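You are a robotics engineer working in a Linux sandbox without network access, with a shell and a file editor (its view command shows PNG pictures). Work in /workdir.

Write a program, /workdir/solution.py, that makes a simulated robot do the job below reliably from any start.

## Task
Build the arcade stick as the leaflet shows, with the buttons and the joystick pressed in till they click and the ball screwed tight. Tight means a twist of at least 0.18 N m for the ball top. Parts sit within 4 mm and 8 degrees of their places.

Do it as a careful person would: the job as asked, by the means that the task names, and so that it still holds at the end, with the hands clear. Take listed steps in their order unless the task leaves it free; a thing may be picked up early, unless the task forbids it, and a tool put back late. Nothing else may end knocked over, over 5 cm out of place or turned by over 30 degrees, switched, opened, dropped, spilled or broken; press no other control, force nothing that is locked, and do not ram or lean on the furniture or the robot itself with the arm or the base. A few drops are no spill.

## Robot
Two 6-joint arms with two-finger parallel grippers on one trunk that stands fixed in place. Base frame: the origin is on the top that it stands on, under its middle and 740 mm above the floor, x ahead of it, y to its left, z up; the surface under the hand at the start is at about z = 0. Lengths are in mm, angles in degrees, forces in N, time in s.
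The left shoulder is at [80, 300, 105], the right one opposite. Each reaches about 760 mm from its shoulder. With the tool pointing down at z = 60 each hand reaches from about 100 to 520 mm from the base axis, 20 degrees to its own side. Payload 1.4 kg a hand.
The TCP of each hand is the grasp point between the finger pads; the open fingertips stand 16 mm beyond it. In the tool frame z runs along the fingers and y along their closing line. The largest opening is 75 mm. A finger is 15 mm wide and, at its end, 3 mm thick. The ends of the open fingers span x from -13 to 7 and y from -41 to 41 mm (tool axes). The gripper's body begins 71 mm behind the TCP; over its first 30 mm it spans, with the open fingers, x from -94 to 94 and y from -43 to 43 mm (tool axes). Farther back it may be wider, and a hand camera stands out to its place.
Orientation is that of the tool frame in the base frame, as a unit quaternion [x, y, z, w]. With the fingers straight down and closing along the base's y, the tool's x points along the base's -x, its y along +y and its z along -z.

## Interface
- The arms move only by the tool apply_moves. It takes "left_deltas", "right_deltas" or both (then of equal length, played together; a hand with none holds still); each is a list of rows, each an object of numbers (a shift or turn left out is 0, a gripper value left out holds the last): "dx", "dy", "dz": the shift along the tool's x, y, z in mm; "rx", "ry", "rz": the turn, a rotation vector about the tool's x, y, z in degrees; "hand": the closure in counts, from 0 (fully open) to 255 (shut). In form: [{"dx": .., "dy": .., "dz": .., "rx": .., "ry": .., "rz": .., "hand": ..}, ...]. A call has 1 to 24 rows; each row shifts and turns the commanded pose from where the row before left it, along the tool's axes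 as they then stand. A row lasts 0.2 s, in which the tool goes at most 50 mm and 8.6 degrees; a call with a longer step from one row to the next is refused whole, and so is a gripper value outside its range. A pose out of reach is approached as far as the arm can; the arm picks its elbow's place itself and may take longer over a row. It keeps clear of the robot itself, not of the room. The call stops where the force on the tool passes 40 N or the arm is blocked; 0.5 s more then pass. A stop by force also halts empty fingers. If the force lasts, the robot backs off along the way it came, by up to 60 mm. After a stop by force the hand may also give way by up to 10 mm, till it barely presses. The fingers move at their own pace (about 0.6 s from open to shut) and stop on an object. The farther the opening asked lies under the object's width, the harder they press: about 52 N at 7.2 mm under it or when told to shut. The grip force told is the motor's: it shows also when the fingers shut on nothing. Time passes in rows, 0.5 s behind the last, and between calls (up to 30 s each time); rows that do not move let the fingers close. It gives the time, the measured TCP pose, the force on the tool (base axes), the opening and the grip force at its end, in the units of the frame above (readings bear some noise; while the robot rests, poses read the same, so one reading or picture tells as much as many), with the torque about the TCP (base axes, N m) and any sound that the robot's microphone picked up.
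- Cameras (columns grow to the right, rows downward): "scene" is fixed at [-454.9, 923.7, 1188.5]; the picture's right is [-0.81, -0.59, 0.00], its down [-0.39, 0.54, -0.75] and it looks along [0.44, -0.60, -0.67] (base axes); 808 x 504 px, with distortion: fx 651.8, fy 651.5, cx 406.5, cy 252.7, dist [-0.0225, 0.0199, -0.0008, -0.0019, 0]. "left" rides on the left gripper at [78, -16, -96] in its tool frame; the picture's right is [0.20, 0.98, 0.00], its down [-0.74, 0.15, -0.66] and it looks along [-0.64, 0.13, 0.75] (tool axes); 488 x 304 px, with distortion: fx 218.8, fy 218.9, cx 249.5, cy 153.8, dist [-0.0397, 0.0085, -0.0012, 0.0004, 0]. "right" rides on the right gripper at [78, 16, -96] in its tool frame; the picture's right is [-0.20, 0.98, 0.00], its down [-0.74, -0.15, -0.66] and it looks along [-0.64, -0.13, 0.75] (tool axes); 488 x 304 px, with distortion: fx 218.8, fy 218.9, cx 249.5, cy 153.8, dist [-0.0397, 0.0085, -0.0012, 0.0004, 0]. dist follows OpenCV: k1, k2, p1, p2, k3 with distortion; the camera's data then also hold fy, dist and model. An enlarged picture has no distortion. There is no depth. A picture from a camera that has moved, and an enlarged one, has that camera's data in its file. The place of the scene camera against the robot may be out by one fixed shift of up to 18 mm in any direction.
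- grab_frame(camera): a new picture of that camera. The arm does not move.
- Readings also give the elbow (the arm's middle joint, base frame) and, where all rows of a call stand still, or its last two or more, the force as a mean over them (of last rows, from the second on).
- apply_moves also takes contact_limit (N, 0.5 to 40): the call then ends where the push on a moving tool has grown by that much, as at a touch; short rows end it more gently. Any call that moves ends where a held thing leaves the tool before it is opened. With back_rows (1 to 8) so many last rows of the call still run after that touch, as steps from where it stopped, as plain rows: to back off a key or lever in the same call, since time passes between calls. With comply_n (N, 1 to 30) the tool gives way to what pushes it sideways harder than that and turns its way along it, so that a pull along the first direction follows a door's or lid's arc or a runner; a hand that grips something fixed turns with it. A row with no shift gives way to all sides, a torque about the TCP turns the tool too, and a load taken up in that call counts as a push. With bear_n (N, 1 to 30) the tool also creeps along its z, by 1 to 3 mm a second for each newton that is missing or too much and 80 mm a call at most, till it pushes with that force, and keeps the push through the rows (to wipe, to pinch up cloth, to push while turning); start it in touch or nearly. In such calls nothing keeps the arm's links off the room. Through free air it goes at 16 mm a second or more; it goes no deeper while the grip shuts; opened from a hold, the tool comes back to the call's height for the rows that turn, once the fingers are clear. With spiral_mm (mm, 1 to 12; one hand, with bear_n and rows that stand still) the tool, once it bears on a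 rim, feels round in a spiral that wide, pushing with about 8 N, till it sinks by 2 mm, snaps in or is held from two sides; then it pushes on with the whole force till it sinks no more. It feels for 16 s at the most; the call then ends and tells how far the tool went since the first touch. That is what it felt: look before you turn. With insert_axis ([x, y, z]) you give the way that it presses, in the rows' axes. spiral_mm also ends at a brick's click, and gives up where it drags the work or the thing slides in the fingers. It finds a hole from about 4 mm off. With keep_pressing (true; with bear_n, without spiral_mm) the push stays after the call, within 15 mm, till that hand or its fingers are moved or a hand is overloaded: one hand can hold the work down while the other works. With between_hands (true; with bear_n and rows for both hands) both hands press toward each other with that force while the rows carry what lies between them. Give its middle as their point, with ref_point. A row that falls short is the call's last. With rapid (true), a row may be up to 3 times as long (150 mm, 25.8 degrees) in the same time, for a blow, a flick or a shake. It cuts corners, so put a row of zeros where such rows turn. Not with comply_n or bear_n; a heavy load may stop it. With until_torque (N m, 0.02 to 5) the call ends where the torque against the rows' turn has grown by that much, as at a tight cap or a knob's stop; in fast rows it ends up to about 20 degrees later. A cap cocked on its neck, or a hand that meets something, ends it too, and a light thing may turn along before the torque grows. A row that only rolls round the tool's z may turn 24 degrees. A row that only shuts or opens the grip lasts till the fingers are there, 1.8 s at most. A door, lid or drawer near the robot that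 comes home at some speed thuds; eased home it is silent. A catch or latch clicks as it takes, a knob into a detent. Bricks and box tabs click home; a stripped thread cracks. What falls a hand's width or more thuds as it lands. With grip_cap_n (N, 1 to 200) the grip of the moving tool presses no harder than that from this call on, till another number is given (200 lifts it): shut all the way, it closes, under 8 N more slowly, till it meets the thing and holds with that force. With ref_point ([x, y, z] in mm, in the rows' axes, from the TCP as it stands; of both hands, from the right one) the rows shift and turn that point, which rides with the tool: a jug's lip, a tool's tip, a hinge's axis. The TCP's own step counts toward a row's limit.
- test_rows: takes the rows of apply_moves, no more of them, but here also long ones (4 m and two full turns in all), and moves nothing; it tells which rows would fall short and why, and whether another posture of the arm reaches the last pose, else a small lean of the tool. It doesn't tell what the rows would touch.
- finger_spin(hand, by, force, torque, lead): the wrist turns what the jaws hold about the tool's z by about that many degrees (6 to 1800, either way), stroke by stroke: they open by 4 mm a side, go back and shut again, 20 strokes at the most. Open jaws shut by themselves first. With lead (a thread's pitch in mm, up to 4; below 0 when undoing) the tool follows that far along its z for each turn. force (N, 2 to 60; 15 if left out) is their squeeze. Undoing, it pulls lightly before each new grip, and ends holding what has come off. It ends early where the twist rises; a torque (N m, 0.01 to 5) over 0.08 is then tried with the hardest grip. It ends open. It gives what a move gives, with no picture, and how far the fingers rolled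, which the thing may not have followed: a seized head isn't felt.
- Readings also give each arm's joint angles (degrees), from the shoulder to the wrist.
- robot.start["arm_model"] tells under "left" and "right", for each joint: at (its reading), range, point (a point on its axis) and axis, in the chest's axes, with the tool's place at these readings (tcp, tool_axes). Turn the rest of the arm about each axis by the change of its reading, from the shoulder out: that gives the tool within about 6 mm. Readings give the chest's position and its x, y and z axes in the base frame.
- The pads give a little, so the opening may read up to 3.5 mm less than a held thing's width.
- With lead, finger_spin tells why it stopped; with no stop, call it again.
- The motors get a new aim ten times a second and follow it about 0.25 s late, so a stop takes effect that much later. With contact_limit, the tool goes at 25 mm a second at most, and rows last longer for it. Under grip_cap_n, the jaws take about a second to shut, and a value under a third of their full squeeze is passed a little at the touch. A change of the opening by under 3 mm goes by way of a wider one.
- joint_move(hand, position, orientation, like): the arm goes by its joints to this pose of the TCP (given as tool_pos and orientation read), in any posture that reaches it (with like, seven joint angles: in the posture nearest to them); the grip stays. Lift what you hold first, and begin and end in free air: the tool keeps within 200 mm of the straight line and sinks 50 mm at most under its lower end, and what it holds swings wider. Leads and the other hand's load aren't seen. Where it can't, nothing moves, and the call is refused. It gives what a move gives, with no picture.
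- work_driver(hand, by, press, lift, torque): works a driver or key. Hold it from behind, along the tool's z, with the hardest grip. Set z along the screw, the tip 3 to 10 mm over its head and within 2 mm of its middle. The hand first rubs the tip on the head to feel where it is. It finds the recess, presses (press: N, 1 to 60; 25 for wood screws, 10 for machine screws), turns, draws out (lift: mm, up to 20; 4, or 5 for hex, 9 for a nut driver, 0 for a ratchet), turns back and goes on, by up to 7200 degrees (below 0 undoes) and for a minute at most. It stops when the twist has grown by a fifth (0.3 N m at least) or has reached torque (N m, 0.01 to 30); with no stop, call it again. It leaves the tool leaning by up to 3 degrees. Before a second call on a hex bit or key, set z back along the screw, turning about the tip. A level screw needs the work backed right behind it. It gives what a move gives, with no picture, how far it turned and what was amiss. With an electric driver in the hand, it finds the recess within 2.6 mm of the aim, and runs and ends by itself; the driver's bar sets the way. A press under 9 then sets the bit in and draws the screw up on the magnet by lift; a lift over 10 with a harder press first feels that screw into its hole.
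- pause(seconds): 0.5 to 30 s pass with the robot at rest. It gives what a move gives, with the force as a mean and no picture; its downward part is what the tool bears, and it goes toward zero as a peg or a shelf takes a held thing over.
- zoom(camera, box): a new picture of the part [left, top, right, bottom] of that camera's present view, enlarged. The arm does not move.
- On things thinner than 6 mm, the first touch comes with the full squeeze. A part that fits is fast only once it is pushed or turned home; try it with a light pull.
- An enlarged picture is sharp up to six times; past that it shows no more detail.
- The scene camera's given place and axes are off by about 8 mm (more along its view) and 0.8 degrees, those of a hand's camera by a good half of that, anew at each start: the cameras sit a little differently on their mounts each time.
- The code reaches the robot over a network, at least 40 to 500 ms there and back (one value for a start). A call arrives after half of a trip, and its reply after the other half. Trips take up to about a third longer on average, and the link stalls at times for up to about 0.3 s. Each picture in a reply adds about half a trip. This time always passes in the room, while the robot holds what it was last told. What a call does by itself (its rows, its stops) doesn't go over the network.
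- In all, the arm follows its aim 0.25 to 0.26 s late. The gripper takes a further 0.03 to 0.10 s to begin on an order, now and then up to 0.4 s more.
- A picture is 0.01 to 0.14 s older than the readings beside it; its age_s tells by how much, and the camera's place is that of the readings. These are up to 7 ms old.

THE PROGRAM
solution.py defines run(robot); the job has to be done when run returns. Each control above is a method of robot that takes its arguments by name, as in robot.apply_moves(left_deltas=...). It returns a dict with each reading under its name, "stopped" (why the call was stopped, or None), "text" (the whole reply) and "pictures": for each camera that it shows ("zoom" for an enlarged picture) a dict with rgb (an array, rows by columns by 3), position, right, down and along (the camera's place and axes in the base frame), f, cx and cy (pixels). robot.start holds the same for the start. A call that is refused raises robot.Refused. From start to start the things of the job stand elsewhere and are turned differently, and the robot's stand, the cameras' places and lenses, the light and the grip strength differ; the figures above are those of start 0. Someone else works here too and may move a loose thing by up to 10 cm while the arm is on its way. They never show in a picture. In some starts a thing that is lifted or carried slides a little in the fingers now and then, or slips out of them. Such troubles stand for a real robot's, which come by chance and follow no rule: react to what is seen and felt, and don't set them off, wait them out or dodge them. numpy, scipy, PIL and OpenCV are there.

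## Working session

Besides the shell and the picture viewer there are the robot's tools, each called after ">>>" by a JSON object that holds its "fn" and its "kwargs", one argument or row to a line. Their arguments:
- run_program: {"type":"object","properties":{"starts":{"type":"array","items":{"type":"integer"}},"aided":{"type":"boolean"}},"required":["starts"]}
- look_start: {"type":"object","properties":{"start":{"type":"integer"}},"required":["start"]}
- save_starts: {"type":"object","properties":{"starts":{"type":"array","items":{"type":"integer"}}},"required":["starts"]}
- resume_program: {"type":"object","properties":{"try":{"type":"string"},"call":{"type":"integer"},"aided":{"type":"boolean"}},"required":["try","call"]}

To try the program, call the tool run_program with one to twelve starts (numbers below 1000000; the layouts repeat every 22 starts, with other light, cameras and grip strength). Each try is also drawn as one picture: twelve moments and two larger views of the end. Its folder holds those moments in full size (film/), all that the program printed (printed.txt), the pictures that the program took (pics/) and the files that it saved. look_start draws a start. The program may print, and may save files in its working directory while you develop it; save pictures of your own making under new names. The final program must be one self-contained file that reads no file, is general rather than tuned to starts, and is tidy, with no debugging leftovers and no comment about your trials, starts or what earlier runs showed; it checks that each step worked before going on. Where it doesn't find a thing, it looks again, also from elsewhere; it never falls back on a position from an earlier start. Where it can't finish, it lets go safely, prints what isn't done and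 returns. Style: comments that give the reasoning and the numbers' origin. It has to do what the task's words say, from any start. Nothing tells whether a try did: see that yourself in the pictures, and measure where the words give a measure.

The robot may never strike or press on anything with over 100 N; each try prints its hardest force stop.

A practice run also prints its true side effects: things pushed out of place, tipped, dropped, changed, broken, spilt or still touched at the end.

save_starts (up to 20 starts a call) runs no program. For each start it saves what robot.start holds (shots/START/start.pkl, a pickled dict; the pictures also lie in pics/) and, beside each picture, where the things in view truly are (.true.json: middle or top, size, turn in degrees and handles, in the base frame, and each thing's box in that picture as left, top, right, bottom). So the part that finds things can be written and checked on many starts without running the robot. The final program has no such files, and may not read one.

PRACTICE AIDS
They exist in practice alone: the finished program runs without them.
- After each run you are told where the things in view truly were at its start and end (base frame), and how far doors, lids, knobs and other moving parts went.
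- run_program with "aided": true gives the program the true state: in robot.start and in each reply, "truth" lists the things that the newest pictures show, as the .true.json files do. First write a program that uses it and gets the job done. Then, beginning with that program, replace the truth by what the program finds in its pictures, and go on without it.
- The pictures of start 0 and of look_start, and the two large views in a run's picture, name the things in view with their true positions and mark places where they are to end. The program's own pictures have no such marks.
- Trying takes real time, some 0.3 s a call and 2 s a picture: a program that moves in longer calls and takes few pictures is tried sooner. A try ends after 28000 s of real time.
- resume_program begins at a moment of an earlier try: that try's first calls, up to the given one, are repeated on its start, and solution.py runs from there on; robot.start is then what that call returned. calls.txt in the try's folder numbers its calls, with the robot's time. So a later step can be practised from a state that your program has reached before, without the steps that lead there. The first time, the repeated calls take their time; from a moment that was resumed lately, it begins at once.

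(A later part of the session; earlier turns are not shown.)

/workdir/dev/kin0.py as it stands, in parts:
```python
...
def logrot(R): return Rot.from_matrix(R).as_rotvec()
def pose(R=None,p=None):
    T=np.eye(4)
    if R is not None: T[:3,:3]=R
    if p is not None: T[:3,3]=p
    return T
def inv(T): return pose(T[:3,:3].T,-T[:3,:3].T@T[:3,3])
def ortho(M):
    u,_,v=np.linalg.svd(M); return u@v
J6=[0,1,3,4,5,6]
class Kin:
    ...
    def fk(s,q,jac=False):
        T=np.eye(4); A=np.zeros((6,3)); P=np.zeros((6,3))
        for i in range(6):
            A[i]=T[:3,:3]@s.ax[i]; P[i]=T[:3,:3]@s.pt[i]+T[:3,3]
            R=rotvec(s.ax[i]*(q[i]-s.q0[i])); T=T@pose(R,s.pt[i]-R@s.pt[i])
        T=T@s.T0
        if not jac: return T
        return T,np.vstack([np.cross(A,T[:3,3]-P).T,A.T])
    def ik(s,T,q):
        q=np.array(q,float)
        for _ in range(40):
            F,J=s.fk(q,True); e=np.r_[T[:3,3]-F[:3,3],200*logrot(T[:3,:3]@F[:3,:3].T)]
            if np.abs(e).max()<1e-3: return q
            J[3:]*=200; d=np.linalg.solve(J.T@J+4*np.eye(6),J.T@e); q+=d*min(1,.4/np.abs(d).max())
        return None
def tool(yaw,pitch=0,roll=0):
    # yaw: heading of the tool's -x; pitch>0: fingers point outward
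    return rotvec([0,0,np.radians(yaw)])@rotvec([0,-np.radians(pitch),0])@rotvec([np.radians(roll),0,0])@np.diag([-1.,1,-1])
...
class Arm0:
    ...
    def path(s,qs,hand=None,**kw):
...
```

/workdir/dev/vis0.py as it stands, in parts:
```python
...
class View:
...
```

>>> {"fn": "run_program", "kwargs": {
  "starts": [2]
}}

```text
start 2: the program ran to its end; ended at 107 s after 111 calls; force stops 0; side effects: none; picture: runs/012_start2/film.png
truly, at the start (base frame, mm): arcade stick case middle [345.0, 23.0, 26.0], turned -91.0 degrees; dust washer middle [447.0, 206.0, 15.0], turned -79.0 degrees; shaft sleeve middle [217.0, 305.0, 16.0], turned 28.0 degrees; joystick unit middle [482.0, 98.0, 37.0], turned 171.0 degrees; ball top middle [121.0, 115.0, 16.0], turned -174.0 degrees; red arcade button middle [146.0, -195.0, 15.0], turned 40.0 degrees; yellow arcade button middle [210.0, -147.0, 15.0], turned -50.0 degrees; green arcade button middle [411.0, -276.0, 15.0], turned 156.0 degrees; blue arcade button middle [487.0, 22.0, 15.0], turned 164.0 degrees; green arcade button middle [377.0, -350.0, 15.0], turned 3.0 degrees; blue arcade button middle [487.0, -212.0, 15.0], turned -148.0 degrees; red arcade button middle [319.0, -286.0, 15.0], turned -112.0 degrees; yellow arcade button middle [301.0, -179.0, 15.0], turned -166.0 degrees; small orange button middle [194.0, 226.0, 15.0], turned 58.0 degrees; small purple button middle [193.0, 108.0, 15.0], turned -175.0 degrees; boot stick middle [367.0, 369.0, 29.0], turned -90.0 degrees
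truly, at the end (base frame, mm): arcade stick case middle [300.0, 61.0, 26.0], turned -91.0 degrees; dust washer middle [447.0, 206.0, 15.0], turned -79.0 degrees; shaft sleeve middle [217.0, 305.0, 16.0], turned 28.0 degrees; joystick unit middle [482.0, 98.0, 37.0], turned 171.0 degrees; ball top middle [121.0, 115.0, 16.0], turned -174.0 degrees; red arcade button middle [146.0, -195.0, 15.0], turned 40.0 degrees; yellow arcade button middle [210.0, -147.0, 15.0], turned -50.0 degrees; green arcade button middle [411.0, -276.0, 15.0], turned 156.0 degrees; blue arcade button middle [487.0, 22.0, 15.0], turned 164.0 degrees; blue arcade button middle [487.0, -212.0, 15.0], turned -148.0 degrees; red arcade button middle [319.0, -286.0, 15.0], turned -112.0 degrees; yellow arcade button middle [301.0, -179.0, 15.0], turned -166.0 degrees; small orange button middle [194.0, 226.0, 15.0], turned 58.0 degrees; small purple button middle [193.0, 108.0, 15.0], turned -175.0 degrees; boot stick middle [367.0, 369.0, 29.0], turned -90.0 degrees; memory module middle [367.0, 405.0, 28.0], turned -90.0 degrees
[[ 0.28  1.03  0.85  0.2   0.77  0.44]
 [ 0.38  1.01  0.74  0.19  0.54  0.39]
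 [ 0.42  1.12  0.55  0.43  0.67  0.47]
 [ 0.46  1.06  0.38  0.54  0.53  0.66]
 [ 0.87  1.01  0.44  0.62  0.62  0.87]
 [ 0.39  0.79  0.77  0.29  0.48  0.54]
 [ 0.55  0.61  1.42 -0.02  0.46  0.63]
 [ 0.56  0.85  0.16  0.88  0.39  0.56]]
[[-0.2  -1.07 -0.41 -1.05 -0.59 -0.4 ]
 [-0.69 -0.75 -0.93 -0.84 -0.78 -0.78]
 [-0.43 -0.9  -0.59 -0.96 -0.62 -0.51]
 [-0.3  -0.21 -1.6  -0.37 -0.58 -0.58]
 [-0.39 -1.08 -0.75 -0.65 -0.69 -0.6 ]
 [-0.25 -1.32 -0.4  -0.74 -0.63 -0.48]
 [-0.24 -1.1  -1.03 -0.43 -0.59 -0.54]
 [-0.41 -1.01 -1.06 -0.03 -0.64 -0.64]]
```

```bash
cd /workdir; python3 - <<'E'
import pickle,numpy as np,cv2,glob
o=pickle.load(open(sorted(glob.glob('runs/*_start2/out.pkl'))[-1],'rb'))
A=np.degrees([x[1] for x in o if x[0]==0]);Q=np.degrees([x[2] for x in o if x[0]==0])
W=np.full((700,1200,3),255,np.uint8)
for j in range(6):
    amp=np.abs(A[:,j]).max(); c=np.array([200+400*(j%3),175+350*(j//3)]); s=160/amp
    p=(c+np.c_[A[:,j],-Q[:,j]]*s).astype(int)
    cv2.line(W,tuple(c+[-160,160]),tuple(c+[160,-160]),(200,200,200))
    cv2.polylines(W,[p],False,(255,0,0)); [cv2.circle(W,tuple(x),2,(0,0,255),-1) for x in p]
    cv2.putText(W,'J%d amp %.1f'%(j+1,amp),tuple(c+[-170,-140]),0,.6,(0,0,0),1)
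cv2.imwrite('tmp/a.png',W)
E
```

```text
(no output)
```

View /workdir/tmp/a.png

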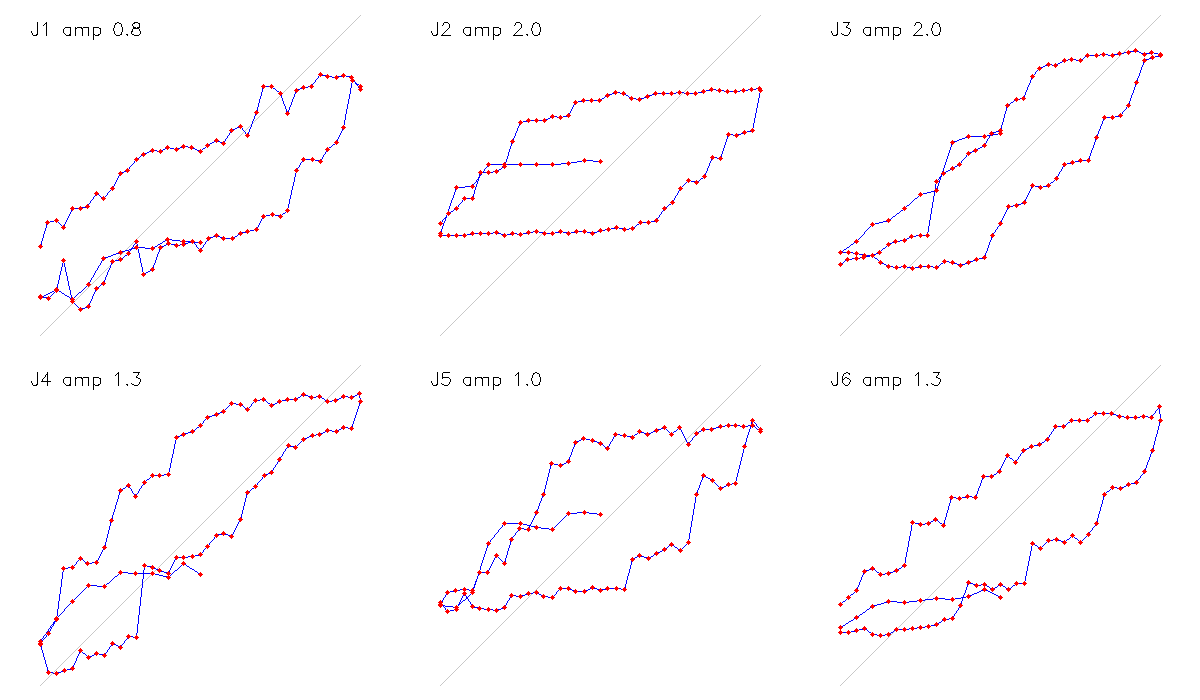

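```bash
cd /workdir; python3 - <<'E'
import sys; sys.path.insert(0,'dev')
from kin0 import *
np.set_printoptions(precision=2,suppress=True,linewidth=220)
o=pickle.load(open('runs/012_start2/out.pkl','rb'))
st=pickle.load(open('shots/2/start.pkl','rb')); k=Kin(st,'right'); g=k.ik(pose(tool(30),[330,-140,90]),k.q0); print(np.degrees(g))
_,J=k.fk(g,True)
for sg in (1,-1):
    E=np.array([q-a for s,a,q in o if s==sg]); E-=E.mean(0); X=E@J.T; X[:,3:]*=57.3; print(X); print('std',X.std(0))
E
tail -5 runs/012_start2/printed.txt; cat runs/012_start2/calls.txt | tail -3
```

```text
[30.59 19.19 90.04 70.78 90.01  0.58]
[[-0.88  1.63  1.32  0.23  0.03  0.08]
 [-0.76  0.36  0.83 -0.04  0.04 -0.07]
 [-0.69  0.53  0.5   0.15 -0.03 -0.03]
 [-0.58 -0.32 -0.49 -0.03 -0.01  0.12]
 [ 1.06 -1.87 -0.62  0.09 -0.04 -0.08]
 [-0.13  0.29 -0.29 -0.14  0.08  0.06]
 [ 1.78  0.29  1.4  -0.07 -0.07  0.  ]
 [ 0.21 -0.9  -2.65 -0.19  0.   -0.09]]
std [0.9  0.98 1.24 0.14 0.04 0.08]
[[ 0.64 -0.62  1.17 -0.01  0.13  0.01]
 [-1.82  0.68  0.79 -0.18  0.02  0.11]
 [-0.32  0.22  1.36 -0.    0.04  0.12]
 [-1.8  -1.26  0.77  0.17 -0.17 -0.08]
 [ 0.25  0.2  -0.44 -0.08  0.04 -0.  ]
 [ 1.62  0.22 -0.32 -0.02  0.05 -0.02]
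 [ 0.27 -0.49 -1.67 -0.03  0.15 -0.09]
 [ 1.16  1.04 -1.66  0.16 -0.26 -0.03]]
std [1.18 0.7  1.13 0.11 0.13 0.07]
 [-0.3  -0.21 -1.6  -0.37 -0.58 -0.58]
 [-0.39 -1.08 -0.75 -0.65 -0.69 -0.6 ]
 [-0.25 -1.32 -0.4  -0.74 -0.63 -0.48]
 [-0.24 -1.1  -1.03 -0.43 -0.59 -0.54]
 [-0.41 -1.01 -1.06 -0.03 -0.64 -0.64]]
109 103.9 s apply_moves
110 105.5 s apply_moves
111 107.2 s apply_moves
```

```bash
cd /workdir; python3 - <<'E'
import json,glob,numpy as np,pickle
TR={}
for s in range(22):
    th={}
    for f in glob.glob(f'shots/{s}/pics/*.true.json'):
        for t in json.load(open(f))['things']: th[(t['name'],tuple(t['centre']))]=t
    TR[s]=list(th.values())
    c=[t for t in th.values() if 'case' in t['name']][0]; a=np.radians(c['yaw']); R=np.array([[np.cos(a),-np.sin(a)],[np.sin(a),np.cos(a)]])
    H=np.array([(26,60),(68,60),(-16,-4),(26,8),(68,8),(110,-4),(-16,-48),(26,-36),(68,-36),(110,-48),(-89,-10)])@R.T+c['centre'][:2]
    rr=np.hypot(*(H-[60,-300]).T); rl=np.hypot(*(H-[60,300]).T)
    P={t['name'].split()[0 if 'small' not in t['name'] else 1]:t['centre'] for t in th.values() if any(k in t['name'] for k in('joy','wash','sleeve','ball','small'))}
    big=np.array([t['centre'][:2] for t in th.values() if 'arcade button' in t['name']]); rb=np.hypot(*(big-[60,-300]).T)
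    print(s,c['centre'][:2],c['yaw'],'joyhole L %d R %d'%(rl[10],rr[10]),'big R %d..%d'%(rr[2:10].min(),rr[2:10].max()),'small R %d L %d'%(rr[:2].max(),rl[:2].max()),'| btn R %d..%d'%(rb.min(),rb.max()),' '.join('%s %d/%d'%(k[:3],np.hypot(v[0]-60,v[1]-300),np.hypot(v[0]-60,v[1]+300)) for k,v in sorted(P.items())))
pickle.dump(TR,open('tmp/truth.pkl','wb'))
E
```

```text
0 [324.0, -23.0] -91.0 joyhole L 346 R 446 big R 272..391 small R 408 L 507 | btn R 157..421 bal 437/623 dus 290/520 joy 288/609 pur 604/411 sha 200/400
1 [325.0, -27.0] -89.0 joyhole L 347 R 441 big R 272..389 small R 409 L 511 | btn R 151..510 bal 140/472 dus 240/528 joy 416/642 ora 338/284 pur 487/563 sha 438/233
2 [345.0, 23.0] -91.0 joyhole L 334 R 496 big R 317..440 small R 454 L 487 | btn R 135..534 bal 194/419 dus 398/637 joy 467/580 ora 153/542 pur 233/429 sha 157/625
3 [349.0, -82.0] 178.0 joyhole L 532 R 440 big R 288..405 small R 305 L 512 | btn R 105..476 bal 390/523 dus 341/477 joy 164/519 ora 350/625 pur 244/580 sha 276/528
4 [218.0, -34.0] -177.0 joyhole L 403 R 373 big R 268..358 small R 245 L 417 | btn R 134..523 dus 314/530 joy 226/469 ora 510/526 pur 405/593 sha 136/467
5 [322.0, -38.0] -84.0 joyhole L 348 R 425 big R 269..377 small R 404 L 517 | btn R 146..431 bal 224/498 dus 336/577 joy 167/574 ora 451/591 pur 387/626 sha 535/461
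6 [311.0, -255.0] -96.0 joyhole L 528 R 284 big R 200..256 small R 308 L 698 | btn R 102..429 bal 501/569 dus 383/355 joy 393/227 ora 617/414 pur 386/465 sha 530/95
7 [328.0, -21.0] -90.0 joyhole L 346 R 449 big R 277..395 small R 414 L 508 | btn R 141..532 bal 302/306 dus 284/538 joy 205/396 ora 317/604 sha 469/612
8 [302.0, -241.0] -108.0 joyhole L 522 R 298 big R 165..254 small R 291 L 683 | btn R 172..551 bal 269/370 dus 384/349 joy 614/448 ora 493/489 pur 425/450 sha 436/371
9 [281.0, -290.0] -1.0 joyhole L 612 R 131 big R 205..332 small R 298 L 605 | btn R 216..551 bal 470/258 dus 447/377 joy 596/434 ora 478/434 pur 335/372 sha 387/317
10 [330.0, -40.0] -90.0 joyhole L 361 R 435 big R 267..383 small R 404 L 524 | btn R 148..486 bal 437/602 dus 295/514 joy 376/648 ora 389/228 pur 513/496 sha 548/449
11 [298.0, -147.0] -178.0 joyhole L 543 R 366 big R 199..322 small R 233 L 551 | btn R 118..477 bal 491/603 dus 437/451 joy 264/355 ora 326/529 pur 339/381 sha 475/539
12 [225.0, -13.0] 165.0 joyhole L 413 R 373 big R 312..381 small R 266 L 384 | btn R 215..515 bal 437/750 dus 270/498 joy 257/634 ora 454/624 pur 384/564 sha 191/489
13 [342.0, -178.0] -92.0 joyhole L 476 R 346 big R 230..310 small R 353 L 644 | btn R 110..457 bal 326/404 dus 373/462 joy 411/251 ora 427/491 pur 249/492 sha 262/340
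14 [270.0, 23.0] -90.0 joyhole L 274 R 457 big R 267..396 small R 401 L 438 | btn R 138..437 bal 191/422 joy 343/628 ora 470/753 pur 524/411 sha 207/627
15 [330.0, -40.0] -90.0 joyhole L 361 R 435 big R 267..383 small R 404 L 524 | btn R 130..429 bal 365/635 dus 333/527 joy 218/540 ora 390/570 pur 555/452 sha 229/385
16 [330.0, -40.0] -90.0 joyhole L 361 R 435 big R 267..383 small R 404 L 524 | btn R 154..505 bal 156/500 dus 290/507 joy 350/595 pur 445/666 sha 456/550
17 [326.0, -242.0] -90.0 joyhole L 520 R 295 big R 224..275 small R 327 L 691 | btn R 175..447 bal 300/399 dus 418/379 joy 330/303 ora 472/426 pur 468/162 sha 732/407
18 [330.0, -440.0] -90.0 joyhole L 701 R 264 big R 254..365 small R 390 L 872 | btn R 188..611 bal 686/132 dus 641/375 joy 445/183 ora 733/397 pur 888/445 sha 675/447
19 [331.0, -52.0] -89.0 joyhole L 369 R 425 big R 263..375 small R 399 L 534 | btn R 144..491 bal 158/535 joy 232/374 ora 408/259 pur 519/748 sha 354/284
20 [337.0, -145.0] -88.0 joyhole L 443 R 359 big R 236..321 small R 362 L 613 | btn R 179..522 bal 381/526 dus 333/444 joy 379/222 ora 342/314 pur 184/466 sha 393/455
21 [287.0, 14.0] 6.0 joyhole L 335 R 326 big R 341..465 small R 477 L 362 | btn R 140..507 bal 156/444 dus 311/550 joy 244/595 ora 309/628 pur 430/632 sha 443/727
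```

```bash
cd /workdir; python3 - <<'E'
import sys; sys.path.insert(0,'dev')
from vis0 import *
np.set_printoptions(precision=4,suppress=True,linewidth=220)
for s in (1,10):
  st,calls=pickle.load(open(f'runs/007_start{s}/log.pkl','rb'))
  for side in('right','left'):
    k=Kin(st,side); X=[]
    for a,b in zip(calls,calls[1:]):
        if b[0]=='grab_frame' and b[1]['camera']==side:
            r=a[2]; T=pose(Rot.from_quat(r[side+'_orientation']).as_matrix(),r[side+'_tool_pos']); X.append(inv(T)@View(b[2]['pictures'][side]).T)
    X=np.array(X); M=np.median(X,0); print(side,M[:3,3],X[:,:3,3].std(0),Rot.from_matrix(ortho(M[:3,:3])).as_rotvec(),M[:3,:3].T.ravel())
    print('  start',(inv(k.T0)@View(st['pictures'][side]).T)[:3,3])
print({k:v for k,v in b[2]['pictures'].items()} if 0 else {k:v for k,v in st['pictures']['right'].items() if k!='rgb'})
print([c[2]['taken'] for c in calls if c[0]=='grab_frame'][:1])
# stiffness from the table press
st,calls=pickle.load(open('runs/010_start2/log.pkl','rb')); k=Kin(st,'right'); E=[];Q=[]
for n,kw,r,t in calls:
    if n=='apply_moves' and r['right_force'][2]>8:
        T=pose(Rot.from_quat(r['right_orientation']).as_matrix(),r['right_tool_pos']); q=k.ik(T,np.radians(np.array(r['right_joint angles'])[J6])); _,J=k.fk(q,True); J[:3]/=1000
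        E.append(t['qc']-q); Q.append(-J.T@np.r_[r['right_force'],r['right_torque']])
E=np.array(E);Q=np.array(Q)
print([np.polyfit(E[:,i],Q[:,i],1) for i in (1,2,3)])
E
cat tmp/a7.py | head -50
```

```text
right [ 78.2939  16.2493 -96.0351] [0.9901 3.3596 0.991 ] [-0.5152 -0.6323  1.6896] [-0.2026  0.9793  0.     -0.7387 -0.153  -0.6567 -0.6433 -0.1327  0.7542]
  start [ 78.224   16.5743 -95.6896]
left [ 77.8328 -15.9392 -97.4714] [1.0171 4.1521 0.9782] [-0.6003 -0.4875  1.3028] [ 0.2038  0.979  -0.0003 -0.738   0.1534 -0.6565 -0.6434  0.1347  0.7544]
  start [ 77.7584 -16.243  -97.7225]
right [ 78.2498  15.665  -96.1209] [1.043  2.847  0.9654] [-0.5144 -0.6315  1.6899] [-0.2028  0.9792 -0.     -0.7394 -0.153  -0.656  -0.6425 -0.1326  0.7547]
  start [ 78.2164  16.0752 -95.785 ]
left [ 78.2433 -16.5655 -97.57  ] [0.9765 3.3607 0.765 ] [-0.5989 -0.4879  1.3037] [ 0.2028  0.9792  0.0001 -0.7388  0.1535 -0.6563 -0.6426  0.1328  0.7545]
  start [ 78.5225 -15.8611 -97.5856]
{'position': array([ 320.6, -279.4,  221.8]), 'right': array([0.2091, 0.9779, 0.0094]), 'down': array([ 0.7444, -0.1654,  0.6469]), 'along': array([ 0.6341, -0.1283, -0.7626]), 'f': 218.8, 'cx': 249.5, 'cy': 153.8, 'fy': 218.9, 'dist': array([-0.0397,  0.0085, -0.0012,  0.0004,  0.    ]), 'model': 'radial', 'age_s': 0.097}
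['']
[array([80.6443, -0.0476]), array([70.4146,  0.6694]), array([9.5785, 0.106 ])]
import sys; sys.path.insert(0,'dev')
from vis0 import *
from scipy.optimize import least_squares
np.set_printoptions(precision=2,suppress=True,linewidth=220)
st,calls=pickle.load(open('runs/008_start7/log.pkl','rb'))
ims=[]
for n,k,r,t in calls:
    if n not in('zoom','grab_frame'): last=r; continue
    if k['camera']=='right':
        v=View(list(r['pictures'].values())[0]); ims.append((v,last['right_opening'],n))
X0=pickle.load(open('tmp/f.pkl','rb'))[0][1]
def segs(g,o):
    t0,t1,z1,t2,xb,xb2,xf2,dy=g; S=[]
    for s in(-1,1):
        y=s*(o/2+dy)
        S+=[([6.5,y+s*t0,15],[6.5,y+s*t1,z1],[0,s,0]),([6.5,y+s*t1,z1],[6.5,y+s*t2,-50],[0,s,0]),([6.5,y,16],[6.5,y+s*t0,16],[0,0,1])]
        if o/2-s*14>8: S+=[([6.5,y,16],[xb,y,16],[0,0,1]),([xb,y,16],[xb2,y,-30],[-1,0,1])]
        elif o/2-s*14<-2 and o>10: S+=[([xf2,y,16],[xf2,y,-30],[0,-s,0])]
    P=[];N=[];D=[]
    for a,b,n in S:
        a=np.array(a);b=np.array(b); t=np.linspace(.15,.85,12)[:,None]; P.append(a+t*(b-a)); N.append(np.tile(n,(12,1))); D.append(np.tile(b-a,(12,1)))
    return np.vstack(P),np.vstack(N),np.vstack(D)
p=np.r_[np.zeros(6),3,6,-12,22,0,-40,6.5,0,0]
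XX=lambda p:pose(rotvec(np.radians(p[3:6]))@X0[:3,:3],X0[:3,3]+p[:3])
# coarse: camera offset from the two tips picked by hand
v=ims[1][0]; tips=np.array([[385/5,120+180/5],[370+(872-650)/5,70+138/5]])
p[:3]=least_squares(lambda x:(v.proj([[6.5,-38.3,16],[6.5,38.3,16]],XX(np.r_[x,0,0,0]))-tips).ravel(),[0,0,0.]).x; print(p[:3])
for L in(14,10,6,4,3,3):
    obs=[]
    for v,o,n_ in ims:
        P,N,D=segs(p[6:14],o); uv=v.proj(P,XX(p)); tn=v.proj(P+D*.01,XX(p))-uv; n=np.c_[tn[:,1],-tn[:,0]]; n/=np.linalg.norm(n,axis=1)[:,None]
        n*=np.sign(((v.proj(P+N*.1,XX(p))-uv)*n).sum(1))[:,None]
        d,g=find_edges(v.grey,uv,n,np.ones(len(P)),L*(1 if n_=='zoom' else .5)); ok=(g>6)&(uv>4).all(1)&(uv<[484,300]).all(1)
        obs.append((v,o,uv+n*d[:,None],n,ok))
    def f(p): return np.r_[np.concatenate([(((t-v.proj(segs(p[6:14],o)[0],XX(p)))*n).sum(1)-p[14])[ok] for v,o,t,n,ok in obs]),p[3:6]/.5]
    r=least_squares(f,p,loss='cauchy',f_scale=L/6); p=r.x; print(p,np.median(np.abs(r.fun)))
W=[]
for v,o,n_ in (ims[1],ims[7],ims[0],ims[6]):
    im=cv2.resize(v.rgb[:304],None,fx=1.6,fy=1.6)
    for u in v.proj(segs(p[6:14],o)[0],XX(p)): cv2.circle(im,tuple(((u+.5)*1.6-.5).round().astype(int)),1,(255,0,0),-1)
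    W.append(im)
cv2.imwrite('tmp/a.png',np.vstack([np.hstack(W[:2]),np.hstack(W[2:])])[...,::-1])
```

```bash
cd /workdir; python3 - <<'E'
import sys; sys.path.insert(0,'dev')
from vis0 import *
np.set_printoptions(precision=2,suppress=True,linewidth=220)
for s in range(0,22,2):
  st=pickle.load(open(f'shots/{s}/start.pkl','rb')); o=[]
  for side in('right','left'):
    k=Kin(st,side); C=View(st['pictures'][side]).T; T=pose(Rot.from_quat(st[side+'_orientation']).as_matrix(),st[side+'_tool_pos'])
    X=inv(T)@C; Y=inv(k.T0)@C
    o+=[X[:3,3],Y[:3,3],np.degrees(logrot(Y[:3,:3]))]
  print(s,*o)
E
```

```text
0 [ 78.49  16.2  -95.88] [ 78.5   16.39 -95.86] [-29.52 -36.27  96.82] [ 77.78 -16.01 -97.3 ] [ 77.68 -16.01 -97.57] [-34.34 -28.    74.68]
2 [ 78.69  15.92 -95.94] [ 78.42  16.32 -96.2 ] [-29.57 -36.27  96.78] [ 77.95 -16.17 -97.38] [ 77.73 -15.98 -97.67] [-34.41 -28.    74.68]
4 [ 76.05  15.98 -94.01] [ 76.07  16.06 -93.89] [-29.56 -36.31  96.85] [ 78.65 -16.35 -97.16] [ 78.63 -16.38 -97.34] [-34.4  -28.03  74.74]
6 [ 78.13  16.15 -95.92] [ 78.17  16.04 -95.87] [-29.53 -36.28  96.83] [ 79.35 -16.16 -97.64] [ 79.19 -16.34 -97.66] [-34.37 -27.98  74.73]
8 [ 78.35  16.11 -96.02] [ 78.32  16.16 -96.04] [-29.57 -36.34  96.78] [ 78.55 -16.66 -97.18] [ 78.56 -16.62 -97.2 ] [-34.37 -28.09  74.67]
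10 [ 78.16  16.   -95.87] [ 78.22  16.08 -95.79] [-29.49 -36.16  96.88] [ 78.39 -15.81 -97.76] [ 78.52 -15.86 -97.59] [-34.35 -27.91  74.76]
12 [ 78.1   16.01 -96.17] [ 78.4   16.28 -95.88] [-29.45 -36.22  96.88] [ 78.28 -15.5  -97.58] [ 78.33 -15.27 -97.62] [-34.3  -27.91  74.77]
14 [ 78.16  16.28 -95.9 ] [ 78.04  16.48 -96.02] [-29.59 -36.17  96.72] [ 78.35 -16.66 -97.41] [ 78.23 -16.61 -97.51] [-34.44 -27.9   74.58]
16 [ 78.21  16.58 -96.12] [ 78.33  16.25 -96.03] [-29.48 -36.18  96.75] [ 78.38 -16.31 -97.32] [ 78.23 -16.8  -97.2 ] [-34.36 -27.89  74.64]
18 [ 78.14  16.43 -96.2 ] [ 78.13  16.42 -96.13] [-29.49 -36.22  96.84] [ 78.29 -16.51 -97.33] [ 78.09 -16.58 -97.49] [-34.35 -27.95  74.71]
20 [ 78.46  15.6  -95.97] [ 78.72  15.95 -95.99] [-29.54 -36.21  96.74] [ 78.35 -15.66 -97.7 ] [ 78.38 -15.48 -97.64] [-34.37 -27.96  74.63]
```

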